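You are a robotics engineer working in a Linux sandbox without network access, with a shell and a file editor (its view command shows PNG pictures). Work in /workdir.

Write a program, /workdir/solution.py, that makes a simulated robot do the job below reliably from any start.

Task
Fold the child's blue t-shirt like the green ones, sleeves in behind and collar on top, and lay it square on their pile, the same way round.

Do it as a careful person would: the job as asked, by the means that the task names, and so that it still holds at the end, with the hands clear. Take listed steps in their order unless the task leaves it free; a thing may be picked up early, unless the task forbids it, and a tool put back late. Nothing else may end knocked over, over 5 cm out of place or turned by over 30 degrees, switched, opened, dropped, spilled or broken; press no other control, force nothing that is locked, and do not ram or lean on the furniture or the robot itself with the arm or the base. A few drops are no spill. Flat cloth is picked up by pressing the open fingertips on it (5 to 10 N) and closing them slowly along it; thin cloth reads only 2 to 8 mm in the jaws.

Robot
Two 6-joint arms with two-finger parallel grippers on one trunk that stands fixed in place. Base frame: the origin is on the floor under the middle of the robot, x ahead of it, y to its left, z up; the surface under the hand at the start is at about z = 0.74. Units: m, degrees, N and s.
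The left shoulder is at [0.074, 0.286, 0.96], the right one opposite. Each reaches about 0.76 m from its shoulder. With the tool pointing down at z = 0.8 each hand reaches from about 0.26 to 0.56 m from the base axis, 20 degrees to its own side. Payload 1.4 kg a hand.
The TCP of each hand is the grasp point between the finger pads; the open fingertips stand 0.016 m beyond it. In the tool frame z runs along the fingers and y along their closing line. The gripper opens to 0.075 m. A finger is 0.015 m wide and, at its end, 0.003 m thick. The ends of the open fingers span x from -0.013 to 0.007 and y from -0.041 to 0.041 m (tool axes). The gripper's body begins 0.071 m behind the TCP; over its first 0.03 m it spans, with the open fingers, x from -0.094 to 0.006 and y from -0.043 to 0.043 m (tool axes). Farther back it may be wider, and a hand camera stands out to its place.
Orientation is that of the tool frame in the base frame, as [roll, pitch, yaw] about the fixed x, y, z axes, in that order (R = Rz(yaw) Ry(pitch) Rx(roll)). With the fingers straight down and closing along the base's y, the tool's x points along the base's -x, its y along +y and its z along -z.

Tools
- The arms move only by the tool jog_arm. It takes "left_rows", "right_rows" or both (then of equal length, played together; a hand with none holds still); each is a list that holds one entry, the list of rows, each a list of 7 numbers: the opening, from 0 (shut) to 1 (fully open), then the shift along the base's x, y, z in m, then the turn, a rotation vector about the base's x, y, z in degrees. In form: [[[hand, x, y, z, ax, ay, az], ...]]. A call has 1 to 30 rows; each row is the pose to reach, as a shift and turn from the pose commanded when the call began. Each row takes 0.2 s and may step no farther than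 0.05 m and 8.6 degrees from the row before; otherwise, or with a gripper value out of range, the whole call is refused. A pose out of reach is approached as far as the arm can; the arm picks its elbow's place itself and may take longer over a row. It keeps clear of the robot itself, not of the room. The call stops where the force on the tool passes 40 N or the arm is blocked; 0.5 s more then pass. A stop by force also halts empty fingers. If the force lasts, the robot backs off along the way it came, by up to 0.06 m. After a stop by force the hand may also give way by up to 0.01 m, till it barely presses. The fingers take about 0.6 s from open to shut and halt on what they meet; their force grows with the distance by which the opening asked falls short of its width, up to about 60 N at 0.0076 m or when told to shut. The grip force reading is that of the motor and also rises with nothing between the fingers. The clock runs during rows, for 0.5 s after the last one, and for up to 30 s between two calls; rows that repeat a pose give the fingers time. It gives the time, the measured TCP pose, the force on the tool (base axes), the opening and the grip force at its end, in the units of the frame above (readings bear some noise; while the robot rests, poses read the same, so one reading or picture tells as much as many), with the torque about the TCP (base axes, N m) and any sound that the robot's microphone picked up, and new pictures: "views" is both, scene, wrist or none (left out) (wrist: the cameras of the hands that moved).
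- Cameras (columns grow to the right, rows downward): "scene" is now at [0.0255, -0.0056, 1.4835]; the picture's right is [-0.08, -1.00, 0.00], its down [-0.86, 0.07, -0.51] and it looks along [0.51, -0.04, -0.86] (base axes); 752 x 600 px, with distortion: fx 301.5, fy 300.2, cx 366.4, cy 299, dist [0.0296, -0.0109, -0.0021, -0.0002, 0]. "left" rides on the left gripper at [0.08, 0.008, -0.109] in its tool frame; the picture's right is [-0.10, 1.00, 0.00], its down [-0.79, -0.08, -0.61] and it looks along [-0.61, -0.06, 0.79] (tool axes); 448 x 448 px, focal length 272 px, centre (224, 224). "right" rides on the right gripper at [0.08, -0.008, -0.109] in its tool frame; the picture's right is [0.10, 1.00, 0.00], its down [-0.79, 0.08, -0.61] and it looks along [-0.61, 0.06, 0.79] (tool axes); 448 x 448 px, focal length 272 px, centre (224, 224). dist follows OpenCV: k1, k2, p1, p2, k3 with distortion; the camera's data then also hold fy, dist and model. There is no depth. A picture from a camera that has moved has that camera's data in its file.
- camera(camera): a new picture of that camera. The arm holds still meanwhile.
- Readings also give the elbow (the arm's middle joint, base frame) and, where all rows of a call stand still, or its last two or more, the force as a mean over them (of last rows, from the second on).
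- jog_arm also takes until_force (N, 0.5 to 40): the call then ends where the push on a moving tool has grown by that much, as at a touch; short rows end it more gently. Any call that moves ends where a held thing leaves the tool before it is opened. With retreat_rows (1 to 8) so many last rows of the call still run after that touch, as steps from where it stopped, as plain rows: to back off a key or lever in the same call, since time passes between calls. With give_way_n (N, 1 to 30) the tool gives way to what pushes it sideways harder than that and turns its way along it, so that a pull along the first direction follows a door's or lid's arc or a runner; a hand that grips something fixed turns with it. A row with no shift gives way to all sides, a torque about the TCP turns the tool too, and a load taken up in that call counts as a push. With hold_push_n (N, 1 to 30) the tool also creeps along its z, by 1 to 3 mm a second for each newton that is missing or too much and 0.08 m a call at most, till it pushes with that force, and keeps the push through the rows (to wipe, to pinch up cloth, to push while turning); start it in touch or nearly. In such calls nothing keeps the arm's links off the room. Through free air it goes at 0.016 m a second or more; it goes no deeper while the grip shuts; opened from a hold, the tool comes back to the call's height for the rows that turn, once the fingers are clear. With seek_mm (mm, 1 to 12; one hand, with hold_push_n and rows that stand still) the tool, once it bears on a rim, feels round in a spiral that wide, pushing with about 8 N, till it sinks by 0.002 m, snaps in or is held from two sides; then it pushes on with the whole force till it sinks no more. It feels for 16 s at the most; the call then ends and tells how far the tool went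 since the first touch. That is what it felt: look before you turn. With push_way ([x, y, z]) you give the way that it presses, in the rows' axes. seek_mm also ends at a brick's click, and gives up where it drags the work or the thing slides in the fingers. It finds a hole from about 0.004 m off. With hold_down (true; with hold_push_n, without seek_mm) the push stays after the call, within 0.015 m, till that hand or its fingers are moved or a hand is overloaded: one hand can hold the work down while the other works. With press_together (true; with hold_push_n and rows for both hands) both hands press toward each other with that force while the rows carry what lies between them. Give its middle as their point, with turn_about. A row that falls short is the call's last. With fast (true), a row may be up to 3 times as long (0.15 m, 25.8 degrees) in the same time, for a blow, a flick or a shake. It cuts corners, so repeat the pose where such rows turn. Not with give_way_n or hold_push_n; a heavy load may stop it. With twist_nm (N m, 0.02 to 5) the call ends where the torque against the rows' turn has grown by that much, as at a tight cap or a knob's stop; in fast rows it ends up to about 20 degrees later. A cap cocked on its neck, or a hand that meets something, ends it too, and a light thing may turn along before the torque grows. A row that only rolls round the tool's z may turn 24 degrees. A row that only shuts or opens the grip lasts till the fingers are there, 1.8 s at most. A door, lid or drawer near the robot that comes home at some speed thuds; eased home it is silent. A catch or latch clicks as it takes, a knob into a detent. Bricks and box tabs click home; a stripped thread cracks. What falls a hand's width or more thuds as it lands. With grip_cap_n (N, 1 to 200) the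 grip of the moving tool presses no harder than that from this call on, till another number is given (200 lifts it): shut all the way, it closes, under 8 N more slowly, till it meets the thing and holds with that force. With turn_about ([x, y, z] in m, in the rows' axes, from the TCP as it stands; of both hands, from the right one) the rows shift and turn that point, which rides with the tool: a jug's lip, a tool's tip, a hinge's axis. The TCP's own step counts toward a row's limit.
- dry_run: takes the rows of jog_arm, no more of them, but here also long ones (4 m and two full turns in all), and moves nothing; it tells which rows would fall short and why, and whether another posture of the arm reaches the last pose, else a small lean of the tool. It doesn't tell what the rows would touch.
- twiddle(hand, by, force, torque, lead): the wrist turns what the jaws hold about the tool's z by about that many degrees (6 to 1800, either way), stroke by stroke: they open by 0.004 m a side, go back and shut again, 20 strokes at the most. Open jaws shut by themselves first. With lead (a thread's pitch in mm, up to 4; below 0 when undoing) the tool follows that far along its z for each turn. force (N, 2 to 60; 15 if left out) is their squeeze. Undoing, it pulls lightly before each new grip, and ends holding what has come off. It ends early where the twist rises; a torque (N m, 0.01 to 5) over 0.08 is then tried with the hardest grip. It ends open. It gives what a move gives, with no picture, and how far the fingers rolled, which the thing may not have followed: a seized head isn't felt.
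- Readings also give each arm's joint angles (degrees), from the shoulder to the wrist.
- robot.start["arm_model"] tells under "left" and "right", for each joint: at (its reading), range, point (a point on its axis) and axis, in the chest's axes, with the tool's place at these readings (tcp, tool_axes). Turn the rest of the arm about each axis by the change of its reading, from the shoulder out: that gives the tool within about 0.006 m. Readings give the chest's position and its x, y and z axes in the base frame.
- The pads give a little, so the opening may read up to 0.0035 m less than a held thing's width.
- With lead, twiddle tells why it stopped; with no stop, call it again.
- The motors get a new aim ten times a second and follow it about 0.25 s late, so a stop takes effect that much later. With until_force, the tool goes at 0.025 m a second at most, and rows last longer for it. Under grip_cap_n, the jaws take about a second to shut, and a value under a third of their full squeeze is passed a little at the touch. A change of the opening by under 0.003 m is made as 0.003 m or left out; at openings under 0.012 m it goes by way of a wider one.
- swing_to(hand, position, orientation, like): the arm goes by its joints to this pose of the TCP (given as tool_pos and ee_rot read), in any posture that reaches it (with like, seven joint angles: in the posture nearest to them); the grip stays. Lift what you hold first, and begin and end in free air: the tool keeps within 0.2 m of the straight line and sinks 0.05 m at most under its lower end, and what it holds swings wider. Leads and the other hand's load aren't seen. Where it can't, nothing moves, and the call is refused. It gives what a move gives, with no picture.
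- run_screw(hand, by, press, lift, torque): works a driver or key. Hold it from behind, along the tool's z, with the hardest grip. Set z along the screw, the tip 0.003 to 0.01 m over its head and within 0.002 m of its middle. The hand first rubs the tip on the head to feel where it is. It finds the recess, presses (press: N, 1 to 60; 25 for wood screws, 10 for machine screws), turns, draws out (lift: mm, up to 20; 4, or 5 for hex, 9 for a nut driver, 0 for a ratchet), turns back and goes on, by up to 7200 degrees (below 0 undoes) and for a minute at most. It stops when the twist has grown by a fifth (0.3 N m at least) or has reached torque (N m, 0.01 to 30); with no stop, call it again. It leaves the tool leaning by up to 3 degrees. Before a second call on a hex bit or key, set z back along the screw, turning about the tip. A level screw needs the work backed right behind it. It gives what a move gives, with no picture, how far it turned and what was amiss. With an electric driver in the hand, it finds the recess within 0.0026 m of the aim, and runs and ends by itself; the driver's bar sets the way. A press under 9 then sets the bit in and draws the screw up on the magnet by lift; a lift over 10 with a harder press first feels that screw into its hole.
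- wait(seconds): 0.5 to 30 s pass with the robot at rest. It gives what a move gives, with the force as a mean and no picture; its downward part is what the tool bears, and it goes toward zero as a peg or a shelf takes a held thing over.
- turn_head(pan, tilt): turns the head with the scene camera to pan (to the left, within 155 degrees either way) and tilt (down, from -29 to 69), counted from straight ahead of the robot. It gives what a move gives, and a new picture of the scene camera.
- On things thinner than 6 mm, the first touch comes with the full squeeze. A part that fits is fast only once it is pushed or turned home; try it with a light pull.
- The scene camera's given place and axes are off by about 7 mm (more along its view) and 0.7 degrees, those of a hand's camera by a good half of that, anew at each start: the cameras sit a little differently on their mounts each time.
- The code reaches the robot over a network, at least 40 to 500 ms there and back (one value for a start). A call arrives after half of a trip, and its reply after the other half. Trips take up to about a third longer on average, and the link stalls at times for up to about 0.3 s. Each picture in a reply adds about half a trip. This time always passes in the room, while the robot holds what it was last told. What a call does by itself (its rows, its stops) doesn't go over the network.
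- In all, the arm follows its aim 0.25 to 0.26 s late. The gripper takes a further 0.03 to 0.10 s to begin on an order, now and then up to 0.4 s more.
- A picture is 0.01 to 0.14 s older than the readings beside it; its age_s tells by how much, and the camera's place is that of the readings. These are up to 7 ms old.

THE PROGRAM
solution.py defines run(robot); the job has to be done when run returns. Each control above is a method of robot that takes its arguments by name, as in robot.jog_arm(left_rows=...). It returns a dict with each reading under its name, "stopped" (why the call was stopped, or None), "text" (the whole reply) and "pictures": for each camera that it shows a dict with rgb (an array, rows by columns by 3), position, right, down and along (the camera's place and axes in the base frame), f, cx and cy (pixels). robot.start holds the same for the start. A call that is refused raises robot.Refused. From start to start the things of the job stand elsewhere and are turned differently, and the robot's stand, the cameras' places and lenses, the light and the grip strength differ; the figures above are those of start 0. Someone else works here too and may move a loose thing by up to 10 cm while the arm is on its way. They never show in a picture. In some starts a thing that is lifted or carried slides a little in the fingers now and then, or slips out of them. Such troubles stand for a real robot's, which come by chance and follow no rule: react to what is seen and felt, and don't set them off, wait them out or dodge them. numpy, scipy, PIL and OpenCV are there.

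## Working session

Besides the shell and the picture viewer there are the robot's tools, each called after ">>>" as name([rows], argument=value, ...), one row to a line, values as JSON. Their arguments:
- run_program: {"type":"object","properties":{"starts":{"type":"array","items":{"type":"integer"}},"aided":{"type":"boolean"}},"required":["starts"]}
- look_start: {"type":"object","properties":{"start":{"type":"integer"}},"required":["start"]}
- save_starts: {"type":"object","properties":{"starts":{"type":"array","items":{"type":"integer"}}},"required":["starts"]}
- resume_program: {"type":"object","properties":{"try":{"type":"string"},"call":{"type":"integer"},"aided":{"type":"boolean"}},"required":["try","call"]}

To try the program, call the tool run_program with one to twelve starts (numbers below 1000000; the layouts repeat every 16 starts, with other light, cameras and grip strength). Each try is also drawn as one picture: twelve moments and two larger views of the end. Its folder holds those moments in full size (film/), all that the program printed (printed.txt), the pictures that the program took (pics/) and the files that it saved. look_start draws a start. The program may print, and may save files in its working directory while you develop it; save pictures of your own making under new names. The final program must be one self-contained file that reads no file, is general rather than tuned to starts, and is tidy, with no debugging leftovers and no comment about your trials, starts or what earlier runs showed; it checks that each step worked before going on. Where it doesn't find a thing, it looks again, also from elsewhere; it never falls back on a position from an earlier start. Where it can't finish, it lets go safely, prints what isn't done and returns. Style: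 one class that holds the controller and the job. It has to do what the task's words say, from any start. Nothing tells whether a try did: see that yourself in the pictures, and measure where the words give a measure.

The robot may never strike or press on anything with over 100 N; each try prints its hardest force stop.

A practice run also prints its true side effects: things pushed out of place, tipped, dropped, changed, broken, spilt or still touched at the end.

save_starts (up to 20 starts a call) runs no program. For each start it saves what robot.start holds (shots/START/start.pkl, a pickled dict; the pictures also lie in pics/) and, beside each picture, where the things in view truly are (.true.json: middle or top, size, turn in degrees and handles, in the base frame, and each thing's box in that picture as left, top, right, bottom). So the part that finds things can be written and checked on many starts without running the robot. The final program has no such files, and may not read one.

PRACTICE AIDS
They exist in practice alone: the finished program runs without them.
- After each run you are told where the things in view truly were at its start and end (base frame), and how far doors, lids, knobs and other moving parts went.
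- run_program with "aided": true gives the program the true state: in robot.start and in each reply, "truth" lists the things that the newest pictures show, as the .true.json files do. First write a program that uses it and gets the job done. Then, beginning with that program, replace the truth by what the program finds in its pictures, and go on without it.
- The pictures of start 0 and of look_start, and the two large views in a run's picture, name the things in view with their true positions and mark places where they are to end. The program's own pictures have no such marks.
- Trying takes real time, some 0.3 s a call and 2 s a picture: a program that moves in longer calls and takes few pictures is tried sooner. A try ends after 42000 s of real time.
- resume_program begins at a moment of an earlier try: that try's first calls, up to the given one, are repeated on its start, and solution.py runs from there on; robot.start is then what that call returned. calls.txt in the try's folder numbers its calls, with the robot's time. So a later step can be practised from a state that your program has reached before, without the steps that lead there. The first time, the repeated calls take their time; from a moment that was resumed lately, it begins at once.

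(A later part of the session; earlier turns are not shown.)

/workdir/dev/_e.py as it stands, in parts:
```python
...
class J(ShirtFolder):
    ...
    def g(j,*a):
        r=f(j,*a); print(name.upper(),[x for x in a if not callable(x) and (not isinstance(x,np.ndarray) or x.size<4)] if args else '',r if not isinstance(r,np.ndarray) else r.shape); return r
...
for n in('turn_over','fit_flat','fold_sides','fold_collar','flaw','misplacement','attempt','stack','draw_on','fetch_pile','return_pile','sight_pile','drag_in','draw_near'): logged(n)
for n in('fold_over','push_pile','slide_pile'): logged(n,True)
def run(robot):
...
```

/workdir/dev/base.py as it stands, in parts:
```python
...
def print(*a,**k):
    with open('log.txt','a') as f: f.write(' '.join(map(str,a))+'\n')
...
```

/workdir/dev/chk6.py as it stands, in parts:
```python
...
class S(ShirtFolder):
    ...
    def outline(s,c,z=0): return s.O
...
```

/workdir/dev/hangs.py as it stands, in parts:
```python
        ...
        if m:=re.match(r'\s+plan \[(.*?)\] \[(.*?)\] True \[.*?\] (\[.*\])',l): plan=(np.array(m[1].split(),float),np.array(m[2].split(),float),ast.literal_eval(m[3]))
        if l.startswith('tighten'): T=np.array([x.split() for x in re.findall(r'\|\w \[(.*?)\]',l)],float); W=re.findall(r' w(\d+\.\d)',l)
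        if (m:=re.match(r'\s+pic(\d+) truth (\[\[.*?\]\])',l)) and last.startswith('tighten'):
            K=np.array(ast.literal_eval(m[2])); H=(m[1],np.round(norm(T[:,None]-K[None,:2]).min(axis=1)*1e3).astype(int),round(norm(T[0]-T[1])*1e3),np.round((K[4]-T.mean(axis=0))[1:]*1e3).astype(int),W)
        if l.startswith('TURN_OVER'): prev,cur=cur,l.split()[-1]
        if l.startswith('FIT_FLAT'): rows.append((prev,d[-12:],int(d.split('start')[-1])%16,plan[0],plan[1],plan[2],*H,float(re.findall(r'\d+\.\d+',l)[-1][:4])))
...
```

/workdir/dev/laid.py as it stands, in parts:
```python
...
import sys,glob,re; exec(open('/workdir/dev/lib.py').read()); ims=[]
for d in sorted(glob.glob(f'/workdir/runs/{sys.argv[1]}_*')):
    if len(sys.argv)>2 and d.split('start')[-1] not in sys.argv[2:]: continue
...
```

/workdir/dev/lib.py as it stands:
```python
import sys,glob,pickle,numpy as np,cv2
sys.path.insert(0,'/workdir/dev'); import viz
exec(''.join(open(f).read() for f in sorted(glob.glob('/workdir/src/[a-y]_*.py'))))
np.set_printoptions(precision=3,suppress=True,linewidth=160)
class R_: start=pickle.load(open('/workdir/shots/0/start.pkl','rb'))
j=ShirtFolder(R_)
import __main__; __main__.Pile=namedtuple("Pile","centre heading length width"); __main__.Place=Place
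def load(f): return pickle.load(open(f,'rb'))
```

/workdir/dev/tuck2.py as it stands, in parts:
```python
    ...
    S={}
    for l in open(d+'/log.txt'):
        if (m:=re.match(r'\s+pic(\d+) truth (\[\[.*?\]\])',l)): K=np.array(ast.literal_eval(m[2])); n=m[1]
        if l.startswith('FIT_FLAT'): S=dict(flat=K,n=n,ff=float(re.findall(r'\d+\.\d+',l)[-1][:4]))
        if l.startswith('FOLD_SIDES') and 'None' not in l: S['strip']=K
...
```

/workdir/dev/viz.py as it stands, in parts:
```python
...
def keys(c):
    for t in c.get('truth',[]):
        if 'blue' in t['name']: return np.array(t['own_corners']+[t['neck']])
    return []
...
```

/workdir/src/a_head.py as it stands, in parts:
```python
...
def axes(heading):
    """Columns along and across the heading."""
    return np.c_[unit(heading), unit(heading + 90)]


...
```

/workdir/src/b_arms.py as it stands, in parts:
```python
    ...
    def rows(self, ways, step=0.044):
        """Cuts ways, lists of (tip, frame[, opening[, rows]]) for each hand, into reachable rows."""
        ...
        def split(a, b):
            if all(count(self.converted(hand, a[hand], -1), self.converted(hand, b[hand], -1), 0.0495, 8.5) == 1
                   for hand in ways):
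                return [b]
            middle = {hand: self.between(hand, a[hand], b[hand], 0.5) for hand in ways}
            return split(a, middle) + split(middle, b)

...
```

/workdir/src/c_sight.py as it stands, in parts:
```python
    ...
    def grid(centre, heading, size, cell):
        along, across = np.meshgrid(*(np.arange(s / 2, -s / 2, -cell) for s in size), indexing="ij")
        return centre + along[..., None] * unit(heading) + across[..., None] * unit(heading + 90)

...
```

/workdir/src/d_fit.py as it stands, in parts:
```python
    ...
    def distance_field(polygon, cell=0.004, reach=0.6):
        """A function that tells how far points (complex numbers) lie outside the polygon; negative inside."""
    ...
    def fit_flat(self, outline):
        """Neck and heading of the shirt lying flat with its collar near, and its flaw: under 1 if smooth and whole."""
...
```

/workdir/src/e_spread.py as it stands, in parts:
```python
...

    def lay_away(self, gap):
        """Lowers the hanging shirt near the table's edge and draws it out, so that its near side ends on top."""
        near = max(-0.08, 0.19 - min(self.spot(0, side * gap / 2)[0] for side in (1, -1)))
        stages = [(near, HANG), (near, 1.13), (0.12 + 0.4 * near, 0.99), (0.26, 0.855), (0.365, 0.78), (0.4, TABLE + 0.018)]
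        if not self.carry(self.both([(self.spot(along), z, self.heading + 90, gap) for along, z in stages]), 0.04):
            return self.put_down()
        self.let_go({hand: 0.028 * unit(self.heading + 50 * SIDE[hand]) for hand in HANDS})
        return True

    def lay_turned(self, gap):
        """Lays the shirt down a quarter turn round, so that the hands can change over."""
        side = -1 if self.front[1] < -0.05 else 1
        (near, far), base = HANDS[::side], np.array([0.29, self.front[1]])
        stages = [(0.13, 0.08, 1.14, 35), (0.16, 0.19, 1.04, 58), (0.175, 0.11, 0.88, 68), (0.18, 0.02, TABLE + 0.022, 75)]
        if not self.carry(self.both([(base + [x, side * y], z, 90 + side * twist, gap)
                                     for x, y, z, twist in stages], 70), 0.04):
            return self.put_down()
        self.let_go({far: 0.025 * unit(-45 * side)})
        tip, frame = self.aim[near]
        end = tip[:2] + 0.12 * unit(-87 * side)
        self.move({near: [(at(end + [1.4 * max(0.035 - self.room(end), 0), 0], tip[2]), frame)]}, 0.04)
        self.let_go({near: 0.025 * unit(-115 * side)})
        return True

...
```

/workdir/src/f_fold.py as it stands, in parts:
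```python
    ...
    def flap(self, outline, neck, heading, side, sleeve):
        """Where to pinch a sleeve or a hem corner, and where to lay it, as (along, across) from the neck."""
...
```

View /workdir/tmp/r.png

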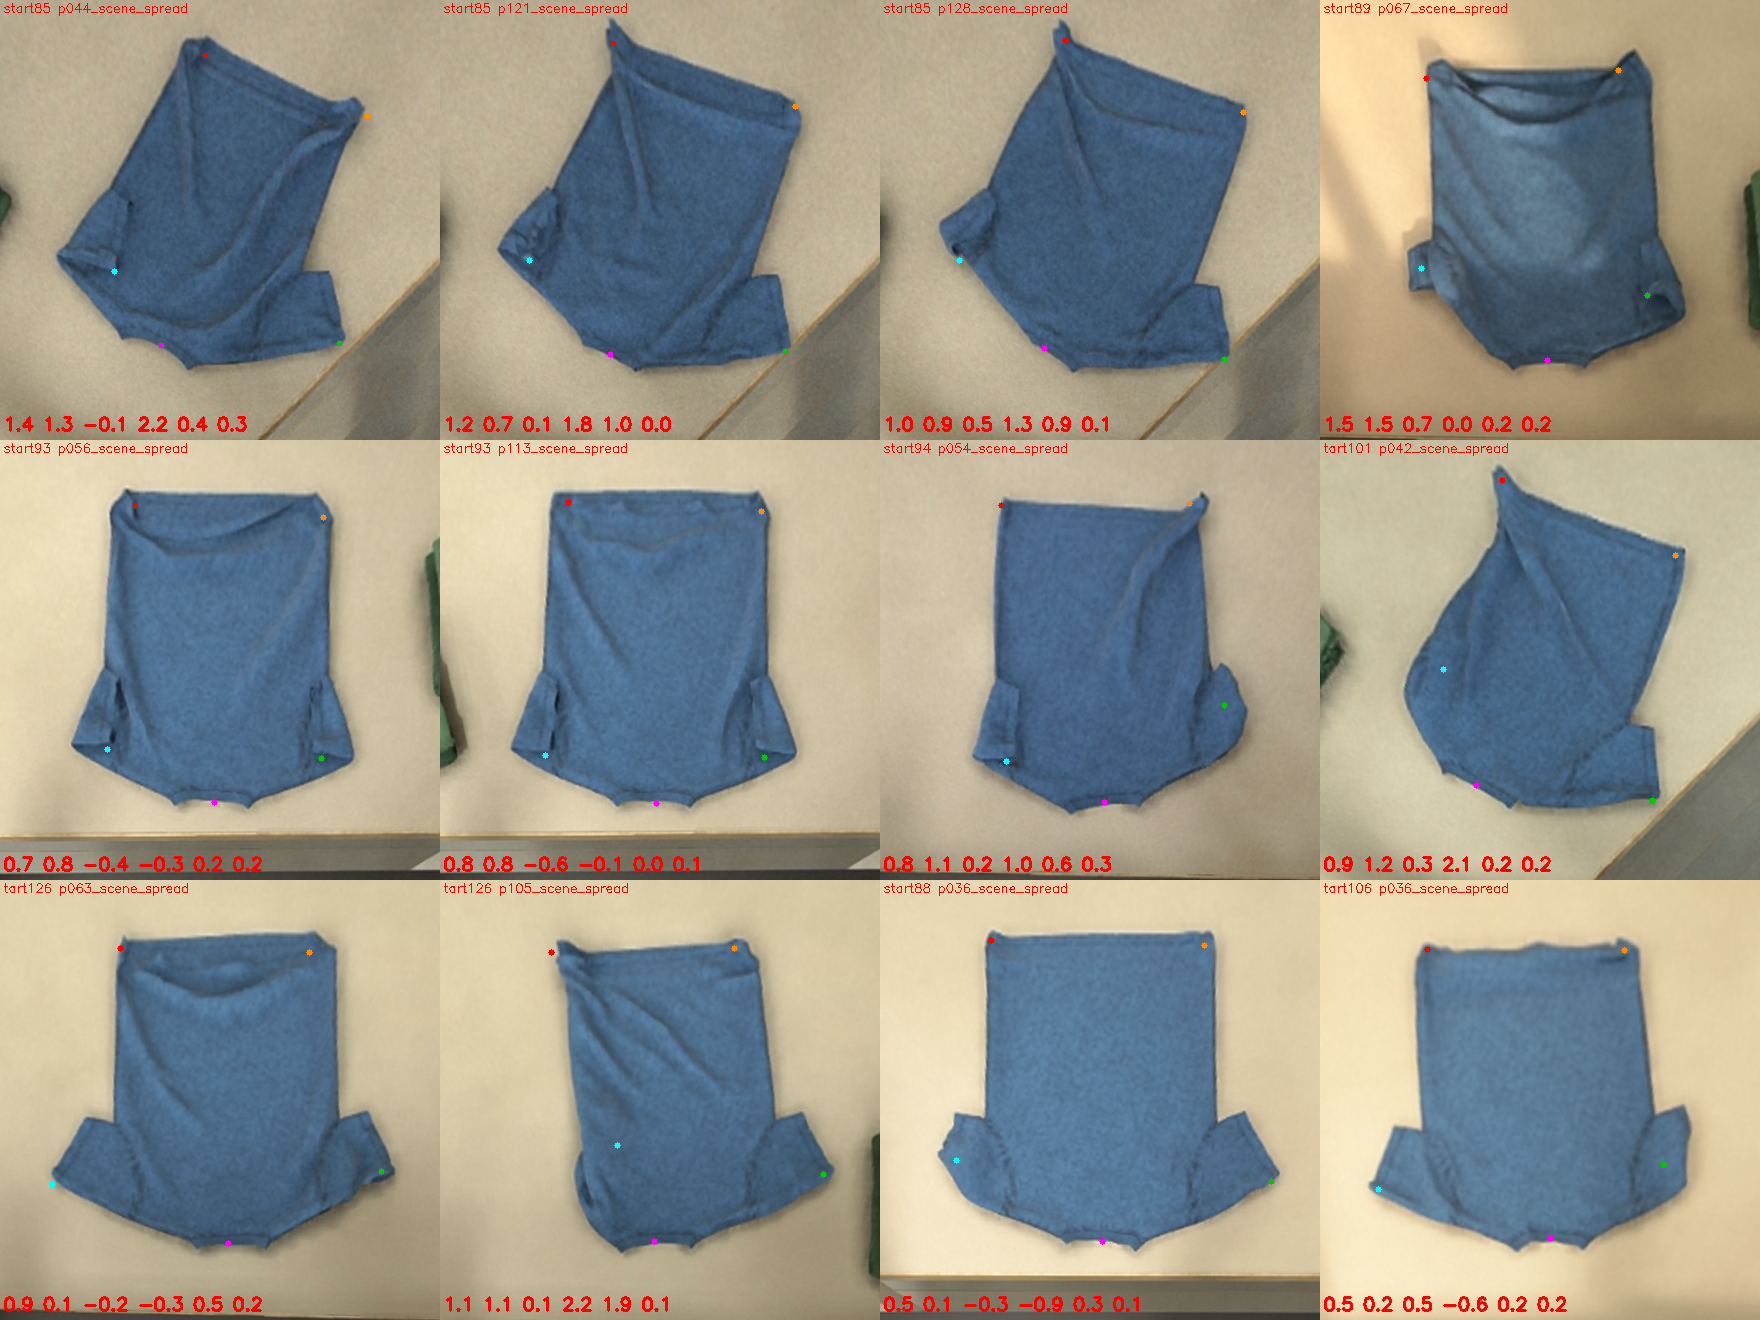

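```bash
cd /workdir; cat > dev/turns.py <<'E'
"""turns.py RUN starts: one line a turn"""
import sys,glob,re,ast; import numpy as np
for d in sorted(glob.glob(f'/workdir/runs/{sys.argv[1]}_*')):
    if len(sys.argv)>2 and d.split('start')[-1] not in sys.argv[2:]: continue
    print('==',d[-12:]); o=''; nf=0; op=0; T=''
    for l in open(d+'/log.txt'):
        if m:=re.match(r'\s+plan (\[.*?\]) (\[.*?\]) (\w+) (\[.*?\]) (\[.*\])',l):
            if m[3]=='True': o+=f" x{nf} {np.round(np.array((m[1][1:-1]+' '+m[2][1:-1]).split(),float)*100).astype(int).tolist()} "+''.join('hhssn'[k] for k in ast.literal_eval(m[4]))+str([round(x*100) for x in ast.literal_eval(m[5])])
            else: nf+=1
        if m:=re.match(r'\s+pic(\d+) truth \[\[.*?\]\] (\S+)',l):
            if not o: o=f'p{m[1]} open {m[2]}'; 
        if m:=re.match(r'(\w+)<(\w+) t=(\S+)',l):
            W=[float(x) for x in re.findall(r' w(\d+\.\d)',l)]; T=m[3]
            if m[1] in('pinch','hang','drag_in') and max(W)<12: o+=f' {m[1][0]}{m[2][:6] if m[2] not in ("hang","turn_over") else ""}{W}'
            if m[1] in('lay_away','lay_turned'): o+=' '+m[1][4:]
            if m[1] in('slide_pile','push_pile') and m[1] not in o: o+=' '+m[1]
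            if 'STOP' in l: o+=' STOP'
        if l.startswith('FIT_FLAT'): o+=' ['+re.findall(r'\d+\.\d+',l)[-1][:4]+']'
        if l.startswith(('TURN_OVER','ATTEMPT')): print(T,o.replace(', ',','),'->',*l.split()[l[0]=='T':]); o=''; nf=0
E
python dev/turns.py 052 149 133 129 125
```

```text
== 052_start125
111.5 p1 open 0.24 slide_pile x0 [34,29,50,11] ss[9,3] p[2.5,5.1] h[2.3,4.9] away -> None
139.4 p29 open 0.69 x0 [46,13,74,-13] ss[10,8] p[4.1,3.6] h[2.6,3.4] away -> None
177.3 p32 open 0.63 x0 [44,13,44,-16] hh[1,1] p[3.7,2.9] h[3.7,3.0] turned turned -> turned
203.3 p36 open 0.41 x0 [60,-3,33,-7] hh[2,2] p[3.6,3.6] h[3.5,3.4] away -> laid
227.1 p40 open 0.85 [1.18] x0 [72,14,70,-13] hh[3,3] p[3.8,3.2] h[3.6,3.1] away -> laid
319.2 p44 open 0.9 [0.73] pfold_o[5.0] pfold_o[2.3] pfold_o[2.3] pfold_o[2.9] pfold_c[3.1,3.8] -> ATTEMPT None
343.7 p57 open 0.27 pdrag_i[8.5] dg[8.3] -> None
364.8 p61 open 0.26 x0 [40,5,55,-21] sh[3,16] p[3.0,0.0] -> None
394.0 p64 open 0.26 x0 [32,-3,52,-21] hh[2,16] p[4.6,8.1] h[4.2,7.6] away -> None
426.6 p67 open 0.4 x2 [42,-2,71,-16] sh[2,13] p[2.7,7.3] h[2.6,6.0] away -> None
447.6 p70 open 0.32 x0 [71,13,75,-17] ss[2,16] p[0.0,2.5] -> None
476.1 p73 open 0.33 x0 [71,14,50,-9] sh[1,1] p[1.7,2.2] h[1.7,2.1] away -> None
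502.6 p76 open 0.37 x0 [70,14,48,-16] ss[3,9] p[3.1,4.4] h[3.0,4.3] away -> None
533.4 p79 open 0.29 x0 [71,18,74,-14] ss[3,7] p[3.3,5.0] h[2.4,4.8] away -> None
558.8 p82 open 0.53 x0 [71,17,43,-17] ss[4,1] p[0.0,3.0] -> None
588.8 p85 open 0.54 x0 [70,17,52,-19] ss[4,10] p[6.2,3.4] h[5.8,3.3] away -> None
630.2 p88 open 0.65 x0 [42,10,44,-18] hh[2,1] p[3.9,3.4] h[3.8,3.2] turned turned -> turned
656.5 p92 open 0.51 x0 [61,-4,34,-8] hh[1,1] p[4.0,4.1] h[3.9,3.8] away -> laid
743.1 p96 open 0.83 [0.98] pfold_o[4.4] pfold_o[2.1] pfold_o[3.3] pfold_o[4.5] pfold_c[5.2,3.1] -> ATTEMPT None
772.5 p109 open 0.27 x6 [72,10,57,-10] hs[8,12] p[2.7,6.5] h[2.4,4.9] away -> None
802.4 p113 open 0.41 x0 [57,17,42,-11] sh[1,1] p[3.5,2.7] h[3.4,2.7] away -> None
821.4 p116 open 0.92 pdraw_n[3.2] -> near
850.7 p119 open 0.72 x0 [64,5,29,2] hs[6,10] p[4.1,3.5] h[3.9,3.4] away -> None
881.0 p122 open 0.63 x0 [45,17,45,-13] hh[1,1] p[2.3,4.4] h[2.1,4.3] away -> laid
1159.5 p126 open 0.89 [0.90] pfold_o[2.2] pfold_o[3.6] pfold_o[3.9] pfold_o[2.9] pfold_c[5.1,5.1] slide_pile pdraw_o[7.8,7.9] push_pile -> ATTEMPT 0.9862346952398903
== 052_start129
130.8 p1 open 0.24 x0 [48,-15,42,-41] ns[5,3] p[2.5,4.5] h[2.4,2.7] away -> None
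176.7 p29 open 0.78 x0 [40,-12,71,-32] ss[9,3] p[4.2,3.2] h[3.7,3.0] away -> None
223.9 p33 open 0.63 x0 [40,-15,52,-42] hh[1,2] p[2.5,2.5] h[2.5,2.4] turned turned -> turned
260.9 p38 open 0.41 x0 [36,-7,63,-12] hh[1,2] p[2.2,2.5] h[2.2,2.5] away -> laid
406.1 p43 open 0.89 [0.83] pfold_o[1.9] pfold_o[2.5] pfold_o[3.3] pfold_o[4.3] pfold_c[5.3,3.4] slide_pile pdraw_o[8.7,7.6] -> ATTEMPT None
513.9 p65 open 0.26 push_pile pdrag_i[6.5] dg[3.3] -> None
550.0 p73 open 0.3 x0 [58,-7,55,-35] hs[5,12] p[1.1,4.6] h[1.1,4.0] away -> None
573.5 p76 open 0.32 pdrag_i[3.6] dg[3.4] -> None
604.4 p79 open 0.28 x0 [49,-2,59,-32] sh[3,5] p[2.1,2.4] h[2.1,2.4] away -> None
632.5 p82 open 0.78 x0 [47,-3,33,-31] ns[6,1] p[0.0,3.0] -> None
670.2 p85 open 0.77 x0 [47,-3,33,-31] ns[6,1] p[3.0,2.4] h[2.9,2.4] away -> None
699.3 p88 open 0.64 x6 [60,-2,46,-41] nh[9,0] p[2.2,2.2] h[2.2,2.2] away -> None
732.5 p91 open 0.55 x2 [42,-3,49,-36] sh[0,1] p[1.9,3.0] h[1.9,3.0] away -> None
766.2 p94 open 0.79 x8 [46,-9,31,-38] ns[6,1] p[1.9,2.2] h[1.8,2.2] away -> None
808.6 p97 open 0.82 x0 [29,-25,48,-46] hh[1,1] p[2.7,2.1] h[2.7,1.9] turned turned -> turned
837.0 p101 open 0.46 x0 [38,-7,61,-10] hh[3,4] p[1.8,4.6] h[1.8,4.3] away -> laid
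933.4 p105 open 0.89 [0.81] pfold_o[4.3] pfold_o[5.0] pfold_o[3.2] pfold_o[2.1] pfold_c[3.2,6.3] -> ATTEMPT None
968.1 p118 open 0.28 x0 [48,-19,76,-23] ss[5,6] p[3.4,1.8] h[2.9,1.8] away -> None
1003.0 p122 open 0.47 x0 [38,-24,58,-34] hn[1,7] p[2.2,3.2] h[2.2,3.2] away -> None
1039.7 p125 open 0.8 x0 [60,-2,33,-13] hh[3,0] p[2.7,1.9] h[2.5,1.8] turned turned -> turned
1069.1 p129 open 0.45 x0 [37,-8,59,-11] hh[0,4] p[2.4,3.4] h[2.4,2.9] away -> laid
1086.7 p133 open 0.82 [2.46] pdraw_n[3.4] -> near
1121.2 p136 open 0.79 x1 [39,-15,48,-51] ss[8,6] p[4.0,3.6] h[3.9,3.4] away -> None
1153.8 p139 open 0.73 x0 [36,-11,44,-39] hh[1,1] p[2.4,2.5] h[2.4,2.5] away -> laid
1222.2 p143 open 0.88 [1.06] pfold_o[3.4] pfold_o[2.2] pfold_o[1.8] pfold_o[1.6] -> ATTEMPT None
== 052_start133
193.8 p1 open 0.24 slide_pile x0 [48,44,31,25] sn[4,4] p[0.0,3.4] -> None
213.2 p39 open 0.25 x0 [45,48,32,25] sn[3,3] STOP -> None
245.6 p42 open 0.25 x2 [41,50,32,25] sn[5,3] p[6.1,5.6] h[5.8,5.3] away -> None
277.7 p45 open 0.65 x0 [55,37,34,18] hh[1,0] p[2.9,2.9] h[2.6,2.9] away -> laid
295.5 p49 open 0.8 [1.48] pdraw_n[3.7] -> near
324.1 p52 open 0.79 x0 [76,29,67,2] hh[2,1] p[1.9,1.9] h[1.5,1.9] away -> laid
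418.1 p56 open 0.84 [0.91] pfold_o[2.4] pfold_o[4.3] pfold_o[3.6] pfold_o[4.3] pfold_o[5.4] pfold_o[5.8] -> ATTEMPT None
452.2 p70 open 0.5 x6 [60,20,23,18] hs[9,3] p[3.1,3.6] h[2.7,2.4] away -> None
485.1 p74 open 0.6 x0 [48,34,44,1] hs[0,1] p[2.6,2.2] h[2.6,2.2] away -> None
514.3 p77 open 0.97 x2 [35,30,67,6] ss[9,10] p[2.4,2.6] h[2.4,2.6] away -> None
546.5 p80 open 0.66 x0 [51,36,38,8] hh[2,1] p[2.4,2.7] h[2.2,2.7] away -> laid
564.3 p84 open 0.88 [1.29] pdraw_n[2.2] -> near
591.9 p87 open 0.85 x0 [72,28,67,1] hh[1,1] p[1.7,2.4] h[1.7,2.4] away -> laid
684.7 p91 open 0.92 [0.74] pfold_o[2.4] pfold_o[4.1] pfold_o[2.6] pfold_o[4.3] pfold_c[3.7,4.9] -> ATTEMPT None
719.3 p104 open 0.28 x2 [69,12,46,11] hs[4,10] p[1.7,6.1] h[0.0,4.1] -> None
748.1 p108 open 0.31 x0 [41,25,59,0] ss[1,9] p[2.4,4.1] h[2.2,2.6] away -> None
786.4 p111 open 0.56 x3 [68,24,42,27] sh[9,0] p[2.7,1.9] h[2.6,1.9] away -> None
827.7 p114 open 0.75 x0 [38,10,67,2] hh[1,1] p[4.1,1.0] h[2.7,0.9] turned turned -> turned
855.5 p118 open 0.43 x0 [60,15,34,7] hh[5,3] p[3.1,3.7] h[2.7,3.6] away -> laid
873.2 p122 open 0.82 [1.32] pdraw_n[2.2] -> near
906.6 p125 open 0.78 x0 [72,27,68,0] hh[5,1] p[2.9,1.7] h[2.7,1.7] away -> laid
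924.4 p129 open 0.81 [1.51] pdraw_n[2.4] -> near
956.7 p132 open 0.78 x0 [72,28,62,1] hh[5,5] p[4.8,4.3] h[2.9,4.1] away -> laid
987.3 p136 open 0.8 [1.77] x4 [77,28,33,17] hn[4,3] p[1.9,2.6] h[1.9,2.6] away -> None
1022.5 p139 open 0.61 x2 [48,32,62,-6] hn[1,3] p[4.6,4.1] h[4.4,3.6] away -> None
1054.4 p142 open 0.67 x2 [55,36,37,7] hs[2,1] p[2.0,3.1] h[2.0,2.9] away -> None
1083.0 p145 open 0.92 x2 [39,33,67,4] ss[7,9] p[3.7,2.6] h[3.4,2.4] away -> None
1121.6 p148 open 0.68 x0 [52,39,38,12] hh[1,0] p[3.7,3.1] h[3.6,3.1] turned turned -> turned
1121.6 p152 open 0.51 -> ATTEMPT None
== 052_start149
167.4 p1 open 0.24 slide_pile x0 [43,50,31,25] sn[5,4] p[3.3,1.9] h[3.0,1.9] away -> None
201.7 p35 open 0.71 x0 [58,42,36,28] hh[2,4] p[2.5,2.7] h[2.4,2.7] away -> laid
235.0 p39 open 0.79 [1.73] x0 [74,26,65,-2] hh[2,4] p[1.6,3.0] h[1.6,2.9] away -> laid
252.1 p43 open 0.79 [1.60] pdraw_n[1.9] -> near
278.2 p46 open 0.77 x0 [73,28,65,0] hh[3,4] p[2.7,5.6] h[2.5,3.6] away -> laid
308.7 p50 open 0.77 [1.54] x2 [31,20,64,-3] nh[3,4] p[3.0,2.5] h[3.0,2.5] away -> None
344.1 p53 open 0.58 x10 [69,40,48,5] nh[5,4] p[1.8,2.4] h[1.8,2.2] away -> None
382.9 p56 open 0.62 x0 [41,12,62,-9] hh[4,5] p[2.9,2.9] h[2.9,2.9] turned turned -> turned
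410.0 p60 open 0.46 x0 [63,14,33,8] hh[6,6] p[2.4,3.2] h[2.4,2.9] away -> laid
427.0 p64 open 0.72 [2.55] pdraw_n[2.5] -> near
453.0 p67 open 0.68 x0 [71,29,65,-1] hh[6,5] p[2.2,2.2] h[2.2,2.2] away -> laid
469.6 p71 open 0.71 [2.60] pdraw_n[2.5] -> near
495.8 p74 open 0.68 x0 [71,28,66,0] hh[6,4] p[2.5,2.2] h[2.5,2.2] away -> laid
531.3 p78 open 0.71 [2.16] x2 [32,23,66,0] nh[0,4] p[3.2,2.2] h[3.0,2.2] away -> None
531.3 p81 open 0.62 -> ATTEMPT None
567.0 p83 open 0.62 x0 [41,14,64,-6] hh[7,6] p[2.5,3.2] h[2.5,3.0] away -> None
586.0 p87 open 0.67 pdraw_n[2.4] -> near
612.1 p90 open 0.63 x0 [71,27,66,-2] hh[7,5] p[2.1,3.0] h[2.1,2.9] away -> laid
629.1 p94 open 0.72 [2.08] pdraw_n[1.9] -> near
655.7 p97 open 0.69 x0 [71,29,66,0] hh[7,5] p[2.1,1.9] h[2.1,1.9] away -> laid
672.6 p101 open 0.72 [2.28] pdraw_n[1.8] -> near
698.9 p104 open 0.7 x0 [73,29,66,0] hh[7,5] p[2.1,1.9] h[2.1,1.9] away -> laid
731.8 p108 open 0.73 [2.12] x0 [30,20,65,-2] nh[0,6] p[6.5,3.2] h[3.9,3.2] away -> None
766.1 p111 open 0.65 x0 [41,12,64,-5] hh[7,6] p[3.0,3.2] h[3.0,3.2] away -> None
784.9 p114 open 0.66 pdraw_n[1.9] -> near
811.0 p117 open 0.63 x0 [72,26,66,-2] hh[6,6] p[2.5,2.5] h[2.4,2.5] away -> laid
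827.9 p121 open 0.71 [2.21] pdraw_n[2.2] -> near
854.1 p124 open 0.68 x0 [72,30,65,0] hh[8,7] p[2.2,1.9] h[2.1,1.8] away -> laid
870.8 p128 open 0.69 [2.44] pdraw_n[1.8] -> near
870.8 p131 open 0.67 -> ATTEMPT None
904.5 p133 open 0.67 x0 [72,29,31,21] hn[8,0] p[2.1,3.0] h[2.1,2.7] away -> None
935.0 p137 open 0.53 x2 [47,7,60,-8] sn[1,2] p[2.9,5.3] h[2.7,3.2] away -> None
964.7 p140 open 0.48 x0 [71,21,32,15] sh[4,7] p[2.9,2.4] h[2.9,2.2] away -> None
996.0 p143 open 0.65 x2 [74,26,39,13] ss[8,1] p[1.9,2.5] h[1.8,2.5] away -> None
1024.8 p146 open 0.48 x0 [67,36,63,-5] ss[6,2] p[2.9,2.9] h[2.9,2.9] away -> None
1067.7 p149 open 0.73 x0 [47,39,39,10] hh[1,0] p[2.9,5.7] h[2.7,5.4] turned turned -> turned
1094.2 p153 open 0.52 x0 [60,10,34,6] hh[2,3] p[3.4,2.5] h[3.4,2.5] away -> laid
1257.4 p157 open 0.91 [0.55] pfold_o[2.9] pfold_o[3.0] pfold_o[3.4] pfold_o[2.9] pfold_c[2.9,4.0] slide_pile pdraw_o[6.6,8.9] push_pile STOP -> ATTEMPT 4.5727144245093525
```

```bash
cd /workdir; cat dev/ed.py; cat dev/chk6.py; cat > dev/sleeve.py <<'E'
import sys,glob,re; exec(open('/workdir/dev/lib.py').read()); rows=[]
for run in sys.argv[1:]:
  for d in sorted(glob.glob(f'/workdir/runs/{run}_*')):
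    for l in open(d+'/log.txt'):
        if m:=re.match(r'\s+pic(\d+)',l): n=int(m[1])
        if l.startswith('FIT_FLAT') and float(re.findall(r'\d+\.\d+',l)[-1])<1.4:
            for f in glob.glob(f'{d}/p{n:03d}_*'):
                c=j.cam=load(f); j.origin=c['origin']; j.table=c['table']; j.heading=-78*c['origin'][1]; O=j.outline(c); neck,h,fl=j.fit_flat(O); K=viz.keys(c)
                for side,k in((1,3),(-1,2)):
                    loc=(O-neck)@axes(h)*[1,side]; g=j.grid(np.array([0.12,0.2]),0,(0.2,0.07),0.004).reshape(-1,2)
                    area=(j.distance_field(loc)(g@[1,1j])<0).sum()*0.16
                    rows.append((round(loc[:,1].max()*1e3),round(area),np.round(j.flap(O,neck,h,side,True)[0]*[1e3,side*1e3]),np.round(np.r_[(K[k,:2]-neck)@axes(h)*[1,side],K[k,2]-.74]*1e3),d[-12:],n,side))
for r in sorted(rows,key=lambda r:r[0]): print(*r)
E
python dev/sleeve.py 042 046 052 | tr -s ' '
```

```text
def sub(f,a,b):
    f='/workdir/src/'+f; s=open(f).read(); assert s.count(a)==1,(f,a,s.count(a)); open(f,'w').write(s.replace(a,b))
def between(f,a,b,new):
    f='/workdir/src/'+f; s=open(f).read(); i=s.index(a); k=s.index(b,i) if b else len(s); open(f,'w').write(s[:i]+new+s[k:])
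"""kinematic check of every motion with made-up outlines"""
import sys,time; sys.path.insert(0,'/workdir/dev'); from lib import *; import mock
PILES=[(0.497,-0.509),(0.137,-0.625),(0.497,-0.482),(0.537,-0.32),(0.49,-0.297),(0.67,-0.06),(0.505,-0.413),(0.48,-0.357),(0.503,-0.494),(0.462,-0.37),(0.451,-0.463),(0.421,-0.469),(0.536,-0.441),(0.538,-0.224),(0.424,-0.464),(0.498,-0.471)]
H=[-76,-134,-81,-96,-93,-16,-108,-86,-92,-86,-85,-88,-117,-66,-77,-72]
class S(ShirtFolder):
    O=None; top=False
    def has_moved(s,c): return False
    def find_pile(s,c,e=None): return e
    def outline(s,c,z=0): return s.O
    def plan_hold(s,a,b): return super().plan_hold(s.O if s.real else np.array([[0.1,-.5],[.9,-.5],[.9,.5],[.1,.5]]),a,b)
    def is_loaded(s,c,p): return s.top
    def move(s,ways,step=0.044,**k):
        rows=s.rows(ways,step); c=min(s.clearance(r) for r in rows); sl=min(s.slack(h,*r[h][:2]) for r in rows for h in r)
        if c<0 or sl<-1: print('   BAD',[sys._getframe(k).f_code.co_name for k in(1,2,3)],round(c,3),round(sl),[(h,v[0].round(2)) for h,v in min(rows,key=s.clearance if c<0 else lambda r:min(s.slack(h,*r[h][:2]) for h in r)).items()])
        return super().move(ways,step)
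    def slide_pile(s,*a): r=super().slide_pile(*a); print('   slide',a[1:],r and (r.centre,round(r.heading))); return r
    def push_pile(s,*a): t=time.time(); r=super().push_pile(*a); print('   push',r and (r.centre,round(r.heading)),round(time.time()-t,1)); return r
mock.base.slack=lambda *a:0
for lay in map(int,sys.argv[1:]):
    pic=load([f for f in sorted(glob.glob('/workdir/runs/03[3459]_*/p001*')) if int(f.split('start')[1][:2])%16==lay][-1])
    r=mock.Robot(0,lambda s,c:pic); s=S(r); s.O=j.outline(pic); s.survey(); s.table=j.find_table(pic,s.O.mean(axis=0)); s.choose_workplace()
    s.home=s.pile=Place(np.array(PILES[lay]),H[lay]+90.); print('LAYOUT',lay,s.origin,s.heading); print(' park',s.park_pile()); s.survey()
    K=viz.keys(pic); s.real=True
    if lay in(1,5):
      for (hem, pair), way in itertools.product(s.holds_to_try(s.O,False)[:3], (1, -1)):
        pair=sorted(pair, key=lambda corner: -way * corner[0][1]); print('   hold',round(hem,2),pair[0][0],pair[1][0],bool(s.plan_hold(*pair)))
      print('   hem',K[:2])
    s.real=False
    def hang(gap):
        s.move({h:[(*w[0],0.0)] for h,w in s.both([(s.front+[0.08,0],HANG,90,gap)]).items()})
    for gap in(0.45,0.28): hang(gap); print(' lay',gap); s.lay_away(gap); print('   rehold',bool(s.plan_hold(*[(s.released[h]+0.02*unit(s.heading+45*SIDE[h]),s.heading+45*SIDE[h]) for h in HANDS])))
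    hang(0.28); print(' turned'); s.lay_turned(0.28); R=s.released; sd=-1 if lay==1 else 1
    print('   swap',R,bool(s.plan_hold(*[(R[OTHER[h]]+0.012*unit(o),o) for h in HANDS for o in[-45*sd if R[OTHER[h]][0]>0.5 else -135*sd]])))
    s.O=s.resample(np.array([s.spot(*p) for p in (PATTERN-[PATTERN[0,0],0])*[0.985,1.02]]),400)
    for side,sl in itertools.product((1,-1),(False,True)):
        p,q=s.flap(s.O,s.origin,s.heading,side,sl); print(' flap',p,q,s.fold_over(s.spot(*p),s.spot(*q),s.heading,0 if sl else 0.015),[(h,(v-s.origin)@axes(s.heading)) for h,v in s.released.items() if norm(v-s.spot(*q))<0.07][-1:]); s.survey()
    s.O=s.resample(np.array([s.spot(*p) for p in ((0,0.05),(0.022,0.094),(0.42,0.094),(0.42,-0.094),(0.022,-0.094),(0,-0.05))]),400); print(' collar',s.fold_collar(s.O,0)); s.survey()
    s.O=s.resample(np.array([s.spot(*p) for p in ((0.19,0.094),(0.41,0.094),(0.41,-0.094),(0.19,-0.094))]),400); print(' stack',s.stack(s.heading))
    s.top=True; print(' return',s.return_pile(),s.home,round(r.st['t']))
153 0 [ 67. 143.] [ 55. 107. 16.] 046_start107 43 1
155 0 [106. 134.] [ 96. 123. 7.] /042_start85 48 1
155 0 [ 73. 145.] [61. 96. 12.] 046_start107 56 1
157 0 [ 68. 138.] [84. 65. 12.] /042_start94 36 1
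158 0 [ 68. 146.] [76. 88. 14.] /042_start94 40 1
158 0 [ 67. 147.] [60. 98. 10.] 046_start107 60 1
169 1 [ 75. 160.] [ 78. 105. 13.] 052_start121 36 1
170 0 [ 77. 160.] [ 83. 108. 11.] /046_start98 36 1
171 1 [ 67. 152.] [105. 121. 1.] /046_start96 36 1
172 1 [ 75. 164.] [ 64. 122. 13.] /042_start89 40 1
172 1 [ 81. 155.] [124. 114. 1.] 046_start107 43 -1
173 2 [ 76. 162.] [ 61. 129. 16.] /042_start89 36 1
176 7 [ 83. 162.] [109. 135. 1.] 052_start127 36 1
178 5 [102. 168.] [143. 141. 1.] 046_start107 56 -1
182 14 [ 72. 171.] [ 88. 131. 1.] 052_start127 58 1
183 10 [104. 169.] [149. 161. 1.] 046_start107 60 -1
184 8 [ 82. 175.] [ 69. 140. 15.] /042_start94 54 1
185 14 [ 82. 173.] [121. 151. 1.] /042_start80 36 1
186 11 [ 82. 174.] [124. 174. 1.] /042_start86 36 -1
187 13 [ 81. 178.] [ 93. 145. 28.] /042_start83 38 1
188 22 [ 81. 180.] [104. 150. 1.] 052_start121 152 1
189 23 [ 83. 173.] [103. 123. 1.] /046_start97 70 -1
189 19 [ 82. 178.] [110. 148. 1.] 052_start121 148 1
191 20 [ 83. 178.] [ 97. 137. 1.] /042_start93 41 1
191 23 [ 76. 173.] [114. 134. 1.] 046_start117 56 1
193 22 [ 86. 183.] [109. 177. 1.] /042_start81 53 1
196 15 [ 81. 187.] [ 72. 147. 18.] /042_start93 56 1
197 21 [ 88. 179.] [131. 181. 1.] /046_start99 38 1
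198 20 [ 79. 190.] [ 71. 154. 19.] /042_start93 56 -1
198 19 [ 77. 188.] [ 66. 152. 13.] /042_start93 113 1
199 16 [ 70. 189.] [ 67. 150. 18.] /042_start89 71 -1
199 20 [ 78. 189.] [ 70. 156. 19.] /042_start93 113 -1
199 26 [105. 184.] [141. 170. 1.] /042_start94 54 -1
200 29 [ 92. 188.] [109. 159. 1.] /042_start93 45 1
200 30 [ 91. 185.] [112. 154. 1.] /042_start93 49 1
200 16 [115. 187.] [ 92. 184. 1.] 046_start101 49 -1
202 28 [ 92. 190.] [ 93. 150. 1.] /042_start81 53 -1
203 31 [ 88. 192.] [122. 173. 1.] 052_start121 152 -1
203 34 [ 88. 192.] [109. 162. 1.] 052_start126 112 -1
204 33 [115. 196.] [124. 158. 1.] /042_start85 65 1
204 34 [ 89. 188.] [119. 191. 1.] /042_start93 41 -1
204 37 [ 82. 185.] [105. 165. 1.] /042_start93 49 -1
204 22 [141. 194.] [115. 150. 1.] 046_start109 38 1
205 25 [119. 196.] [109. 199. 1.] /042_start81 113 1
205 35 [114. 194.] [136. 193. 1.] /042_start94 40 -1
205 28 [ 96. 196.] [118. 188. 1.] 052_start121 148 -1
207 33 [ 81. 191.] [118. 208. 1.] /042_start84 41 -1
207 39 [ 83. 188.] [109. 173. 1.] /042_start93 45 -1
207 37 [ 93. 197.] [116. 196. 1.] 052_start127 58 -1
208 21 [122. 200.] [ 81. 166. 14.] /042_start85 128 1
208 36 [ 79. 190.] [102. 172. 1.] 046_start106 36 -1
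210 36 [102. 197.] [113. 206. 1.] /046_start97 70 1
211 40 [ 96. 195.] [108. 175. 1.] 046_start103 36 -1
211 33 [141. 202.] [122. 174. 1.] 052_start126 112 1
212 37 [144. 204.] [134. 193. 1.] /042_start82 36 1
212 28 [ 85. 203.] [ 71. 203. 18.] 052_start126 36 1
213 45 [ 90. 201.] [102. 181. 1.] 046_start101 49 1
213 30 [132. 202.] [142. 201. 1.] 052_start121 73 -1
217 39 [102. 206.] [109. 205. 1.] /042_start80 36 -1
217 41 [ 85. 208.] [ 77. 197. 2.] /042_start83 38 -1
219 33 [ 96. 211.] [ 70. 210. 14.] /042_start81 113 -1
220 33 [ 94. 211.] [ 83. 210. 10.] /042_start89 36 -1
221 38 [125. 211.] [126. 204. 1.] /042_start89 40 -1
221 44 [131. 213.] [126. 198. 1.] 052_start121 36 -1
223 43 [105. 214.] [ 97. 205. 8.] 052_start126 36 -1
225 50 [129. 217.] [118. 203. 1.] /042_start88 36 1
227 46 [105. 218.] [102. 213. 8.] 052_start126 63 -1
230 46 [ 99. 221.] [ 84. 231. 8.] /042_start89 71 1
233 50 [129. 213.] [ 85. 233. 5.] /042_start85 128 -1
236 54 [106. 228.] [ 95. 232. 16.] /046_start96 36 -1
238 56 [104. 229.] [ 98. 231. 10.] 046_start106 36 1
239 55 [109. 230.] [ 93. 240. 5.] 046_start103 36 1
240 56 [114. 232.] [ 91. 239. 9.] /042_start95 36 1
241 62 [111. 233.] [ 97. 231. 7.] /042_start84 41 1
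241 61 [101. 233.] [ 87. 240. 6.] 046_start108 36 -1
242 59 [105. 234.] [ 97. 233. 6.] /042_start86 36 1
242 55 [131. 234.] [111. 230. 1.] /042_start95 36 -1
242 60 [108. 234.] [ 94. 239. 7.] 052_start121 73 1
243 60 [112. 235.] [103. 233. 10.] 046_start108 36 1
244 63 [129. 222.] [ 91. 242. 4.] /042_start85 65 -1
244 58 [107. 234.] [ 99. 241. 10.] /046_start99 38 -1
245 60 [109. 237.] [ 96. 233. 7.] /042_start94 36 -1
245 61 [109. 237.] [ 94. 239. 2.] 052_start127 36 -1
247 65 [107. 237.] [103. 239. 11.] /042_start82 36 -1
249 68 [105. 241.] [ 91. 242. 10.] /042_start88 36 -1
249 64 [137. 223.] [ 95. 246. 5.] 046_start117 56 -1
249 66 [115. 241.] [ 95. 251. 7.] 052_start126 63 1
250 62 [106. 241.] [ 89. 250. 9.] 046_start109 38 -1
252 68 [115. 244.] [103. 245. 4.] /046_start98 36 -1
255 76 [106. 247.] [ 93. 252. 1.] /042_start85 48 -1
```

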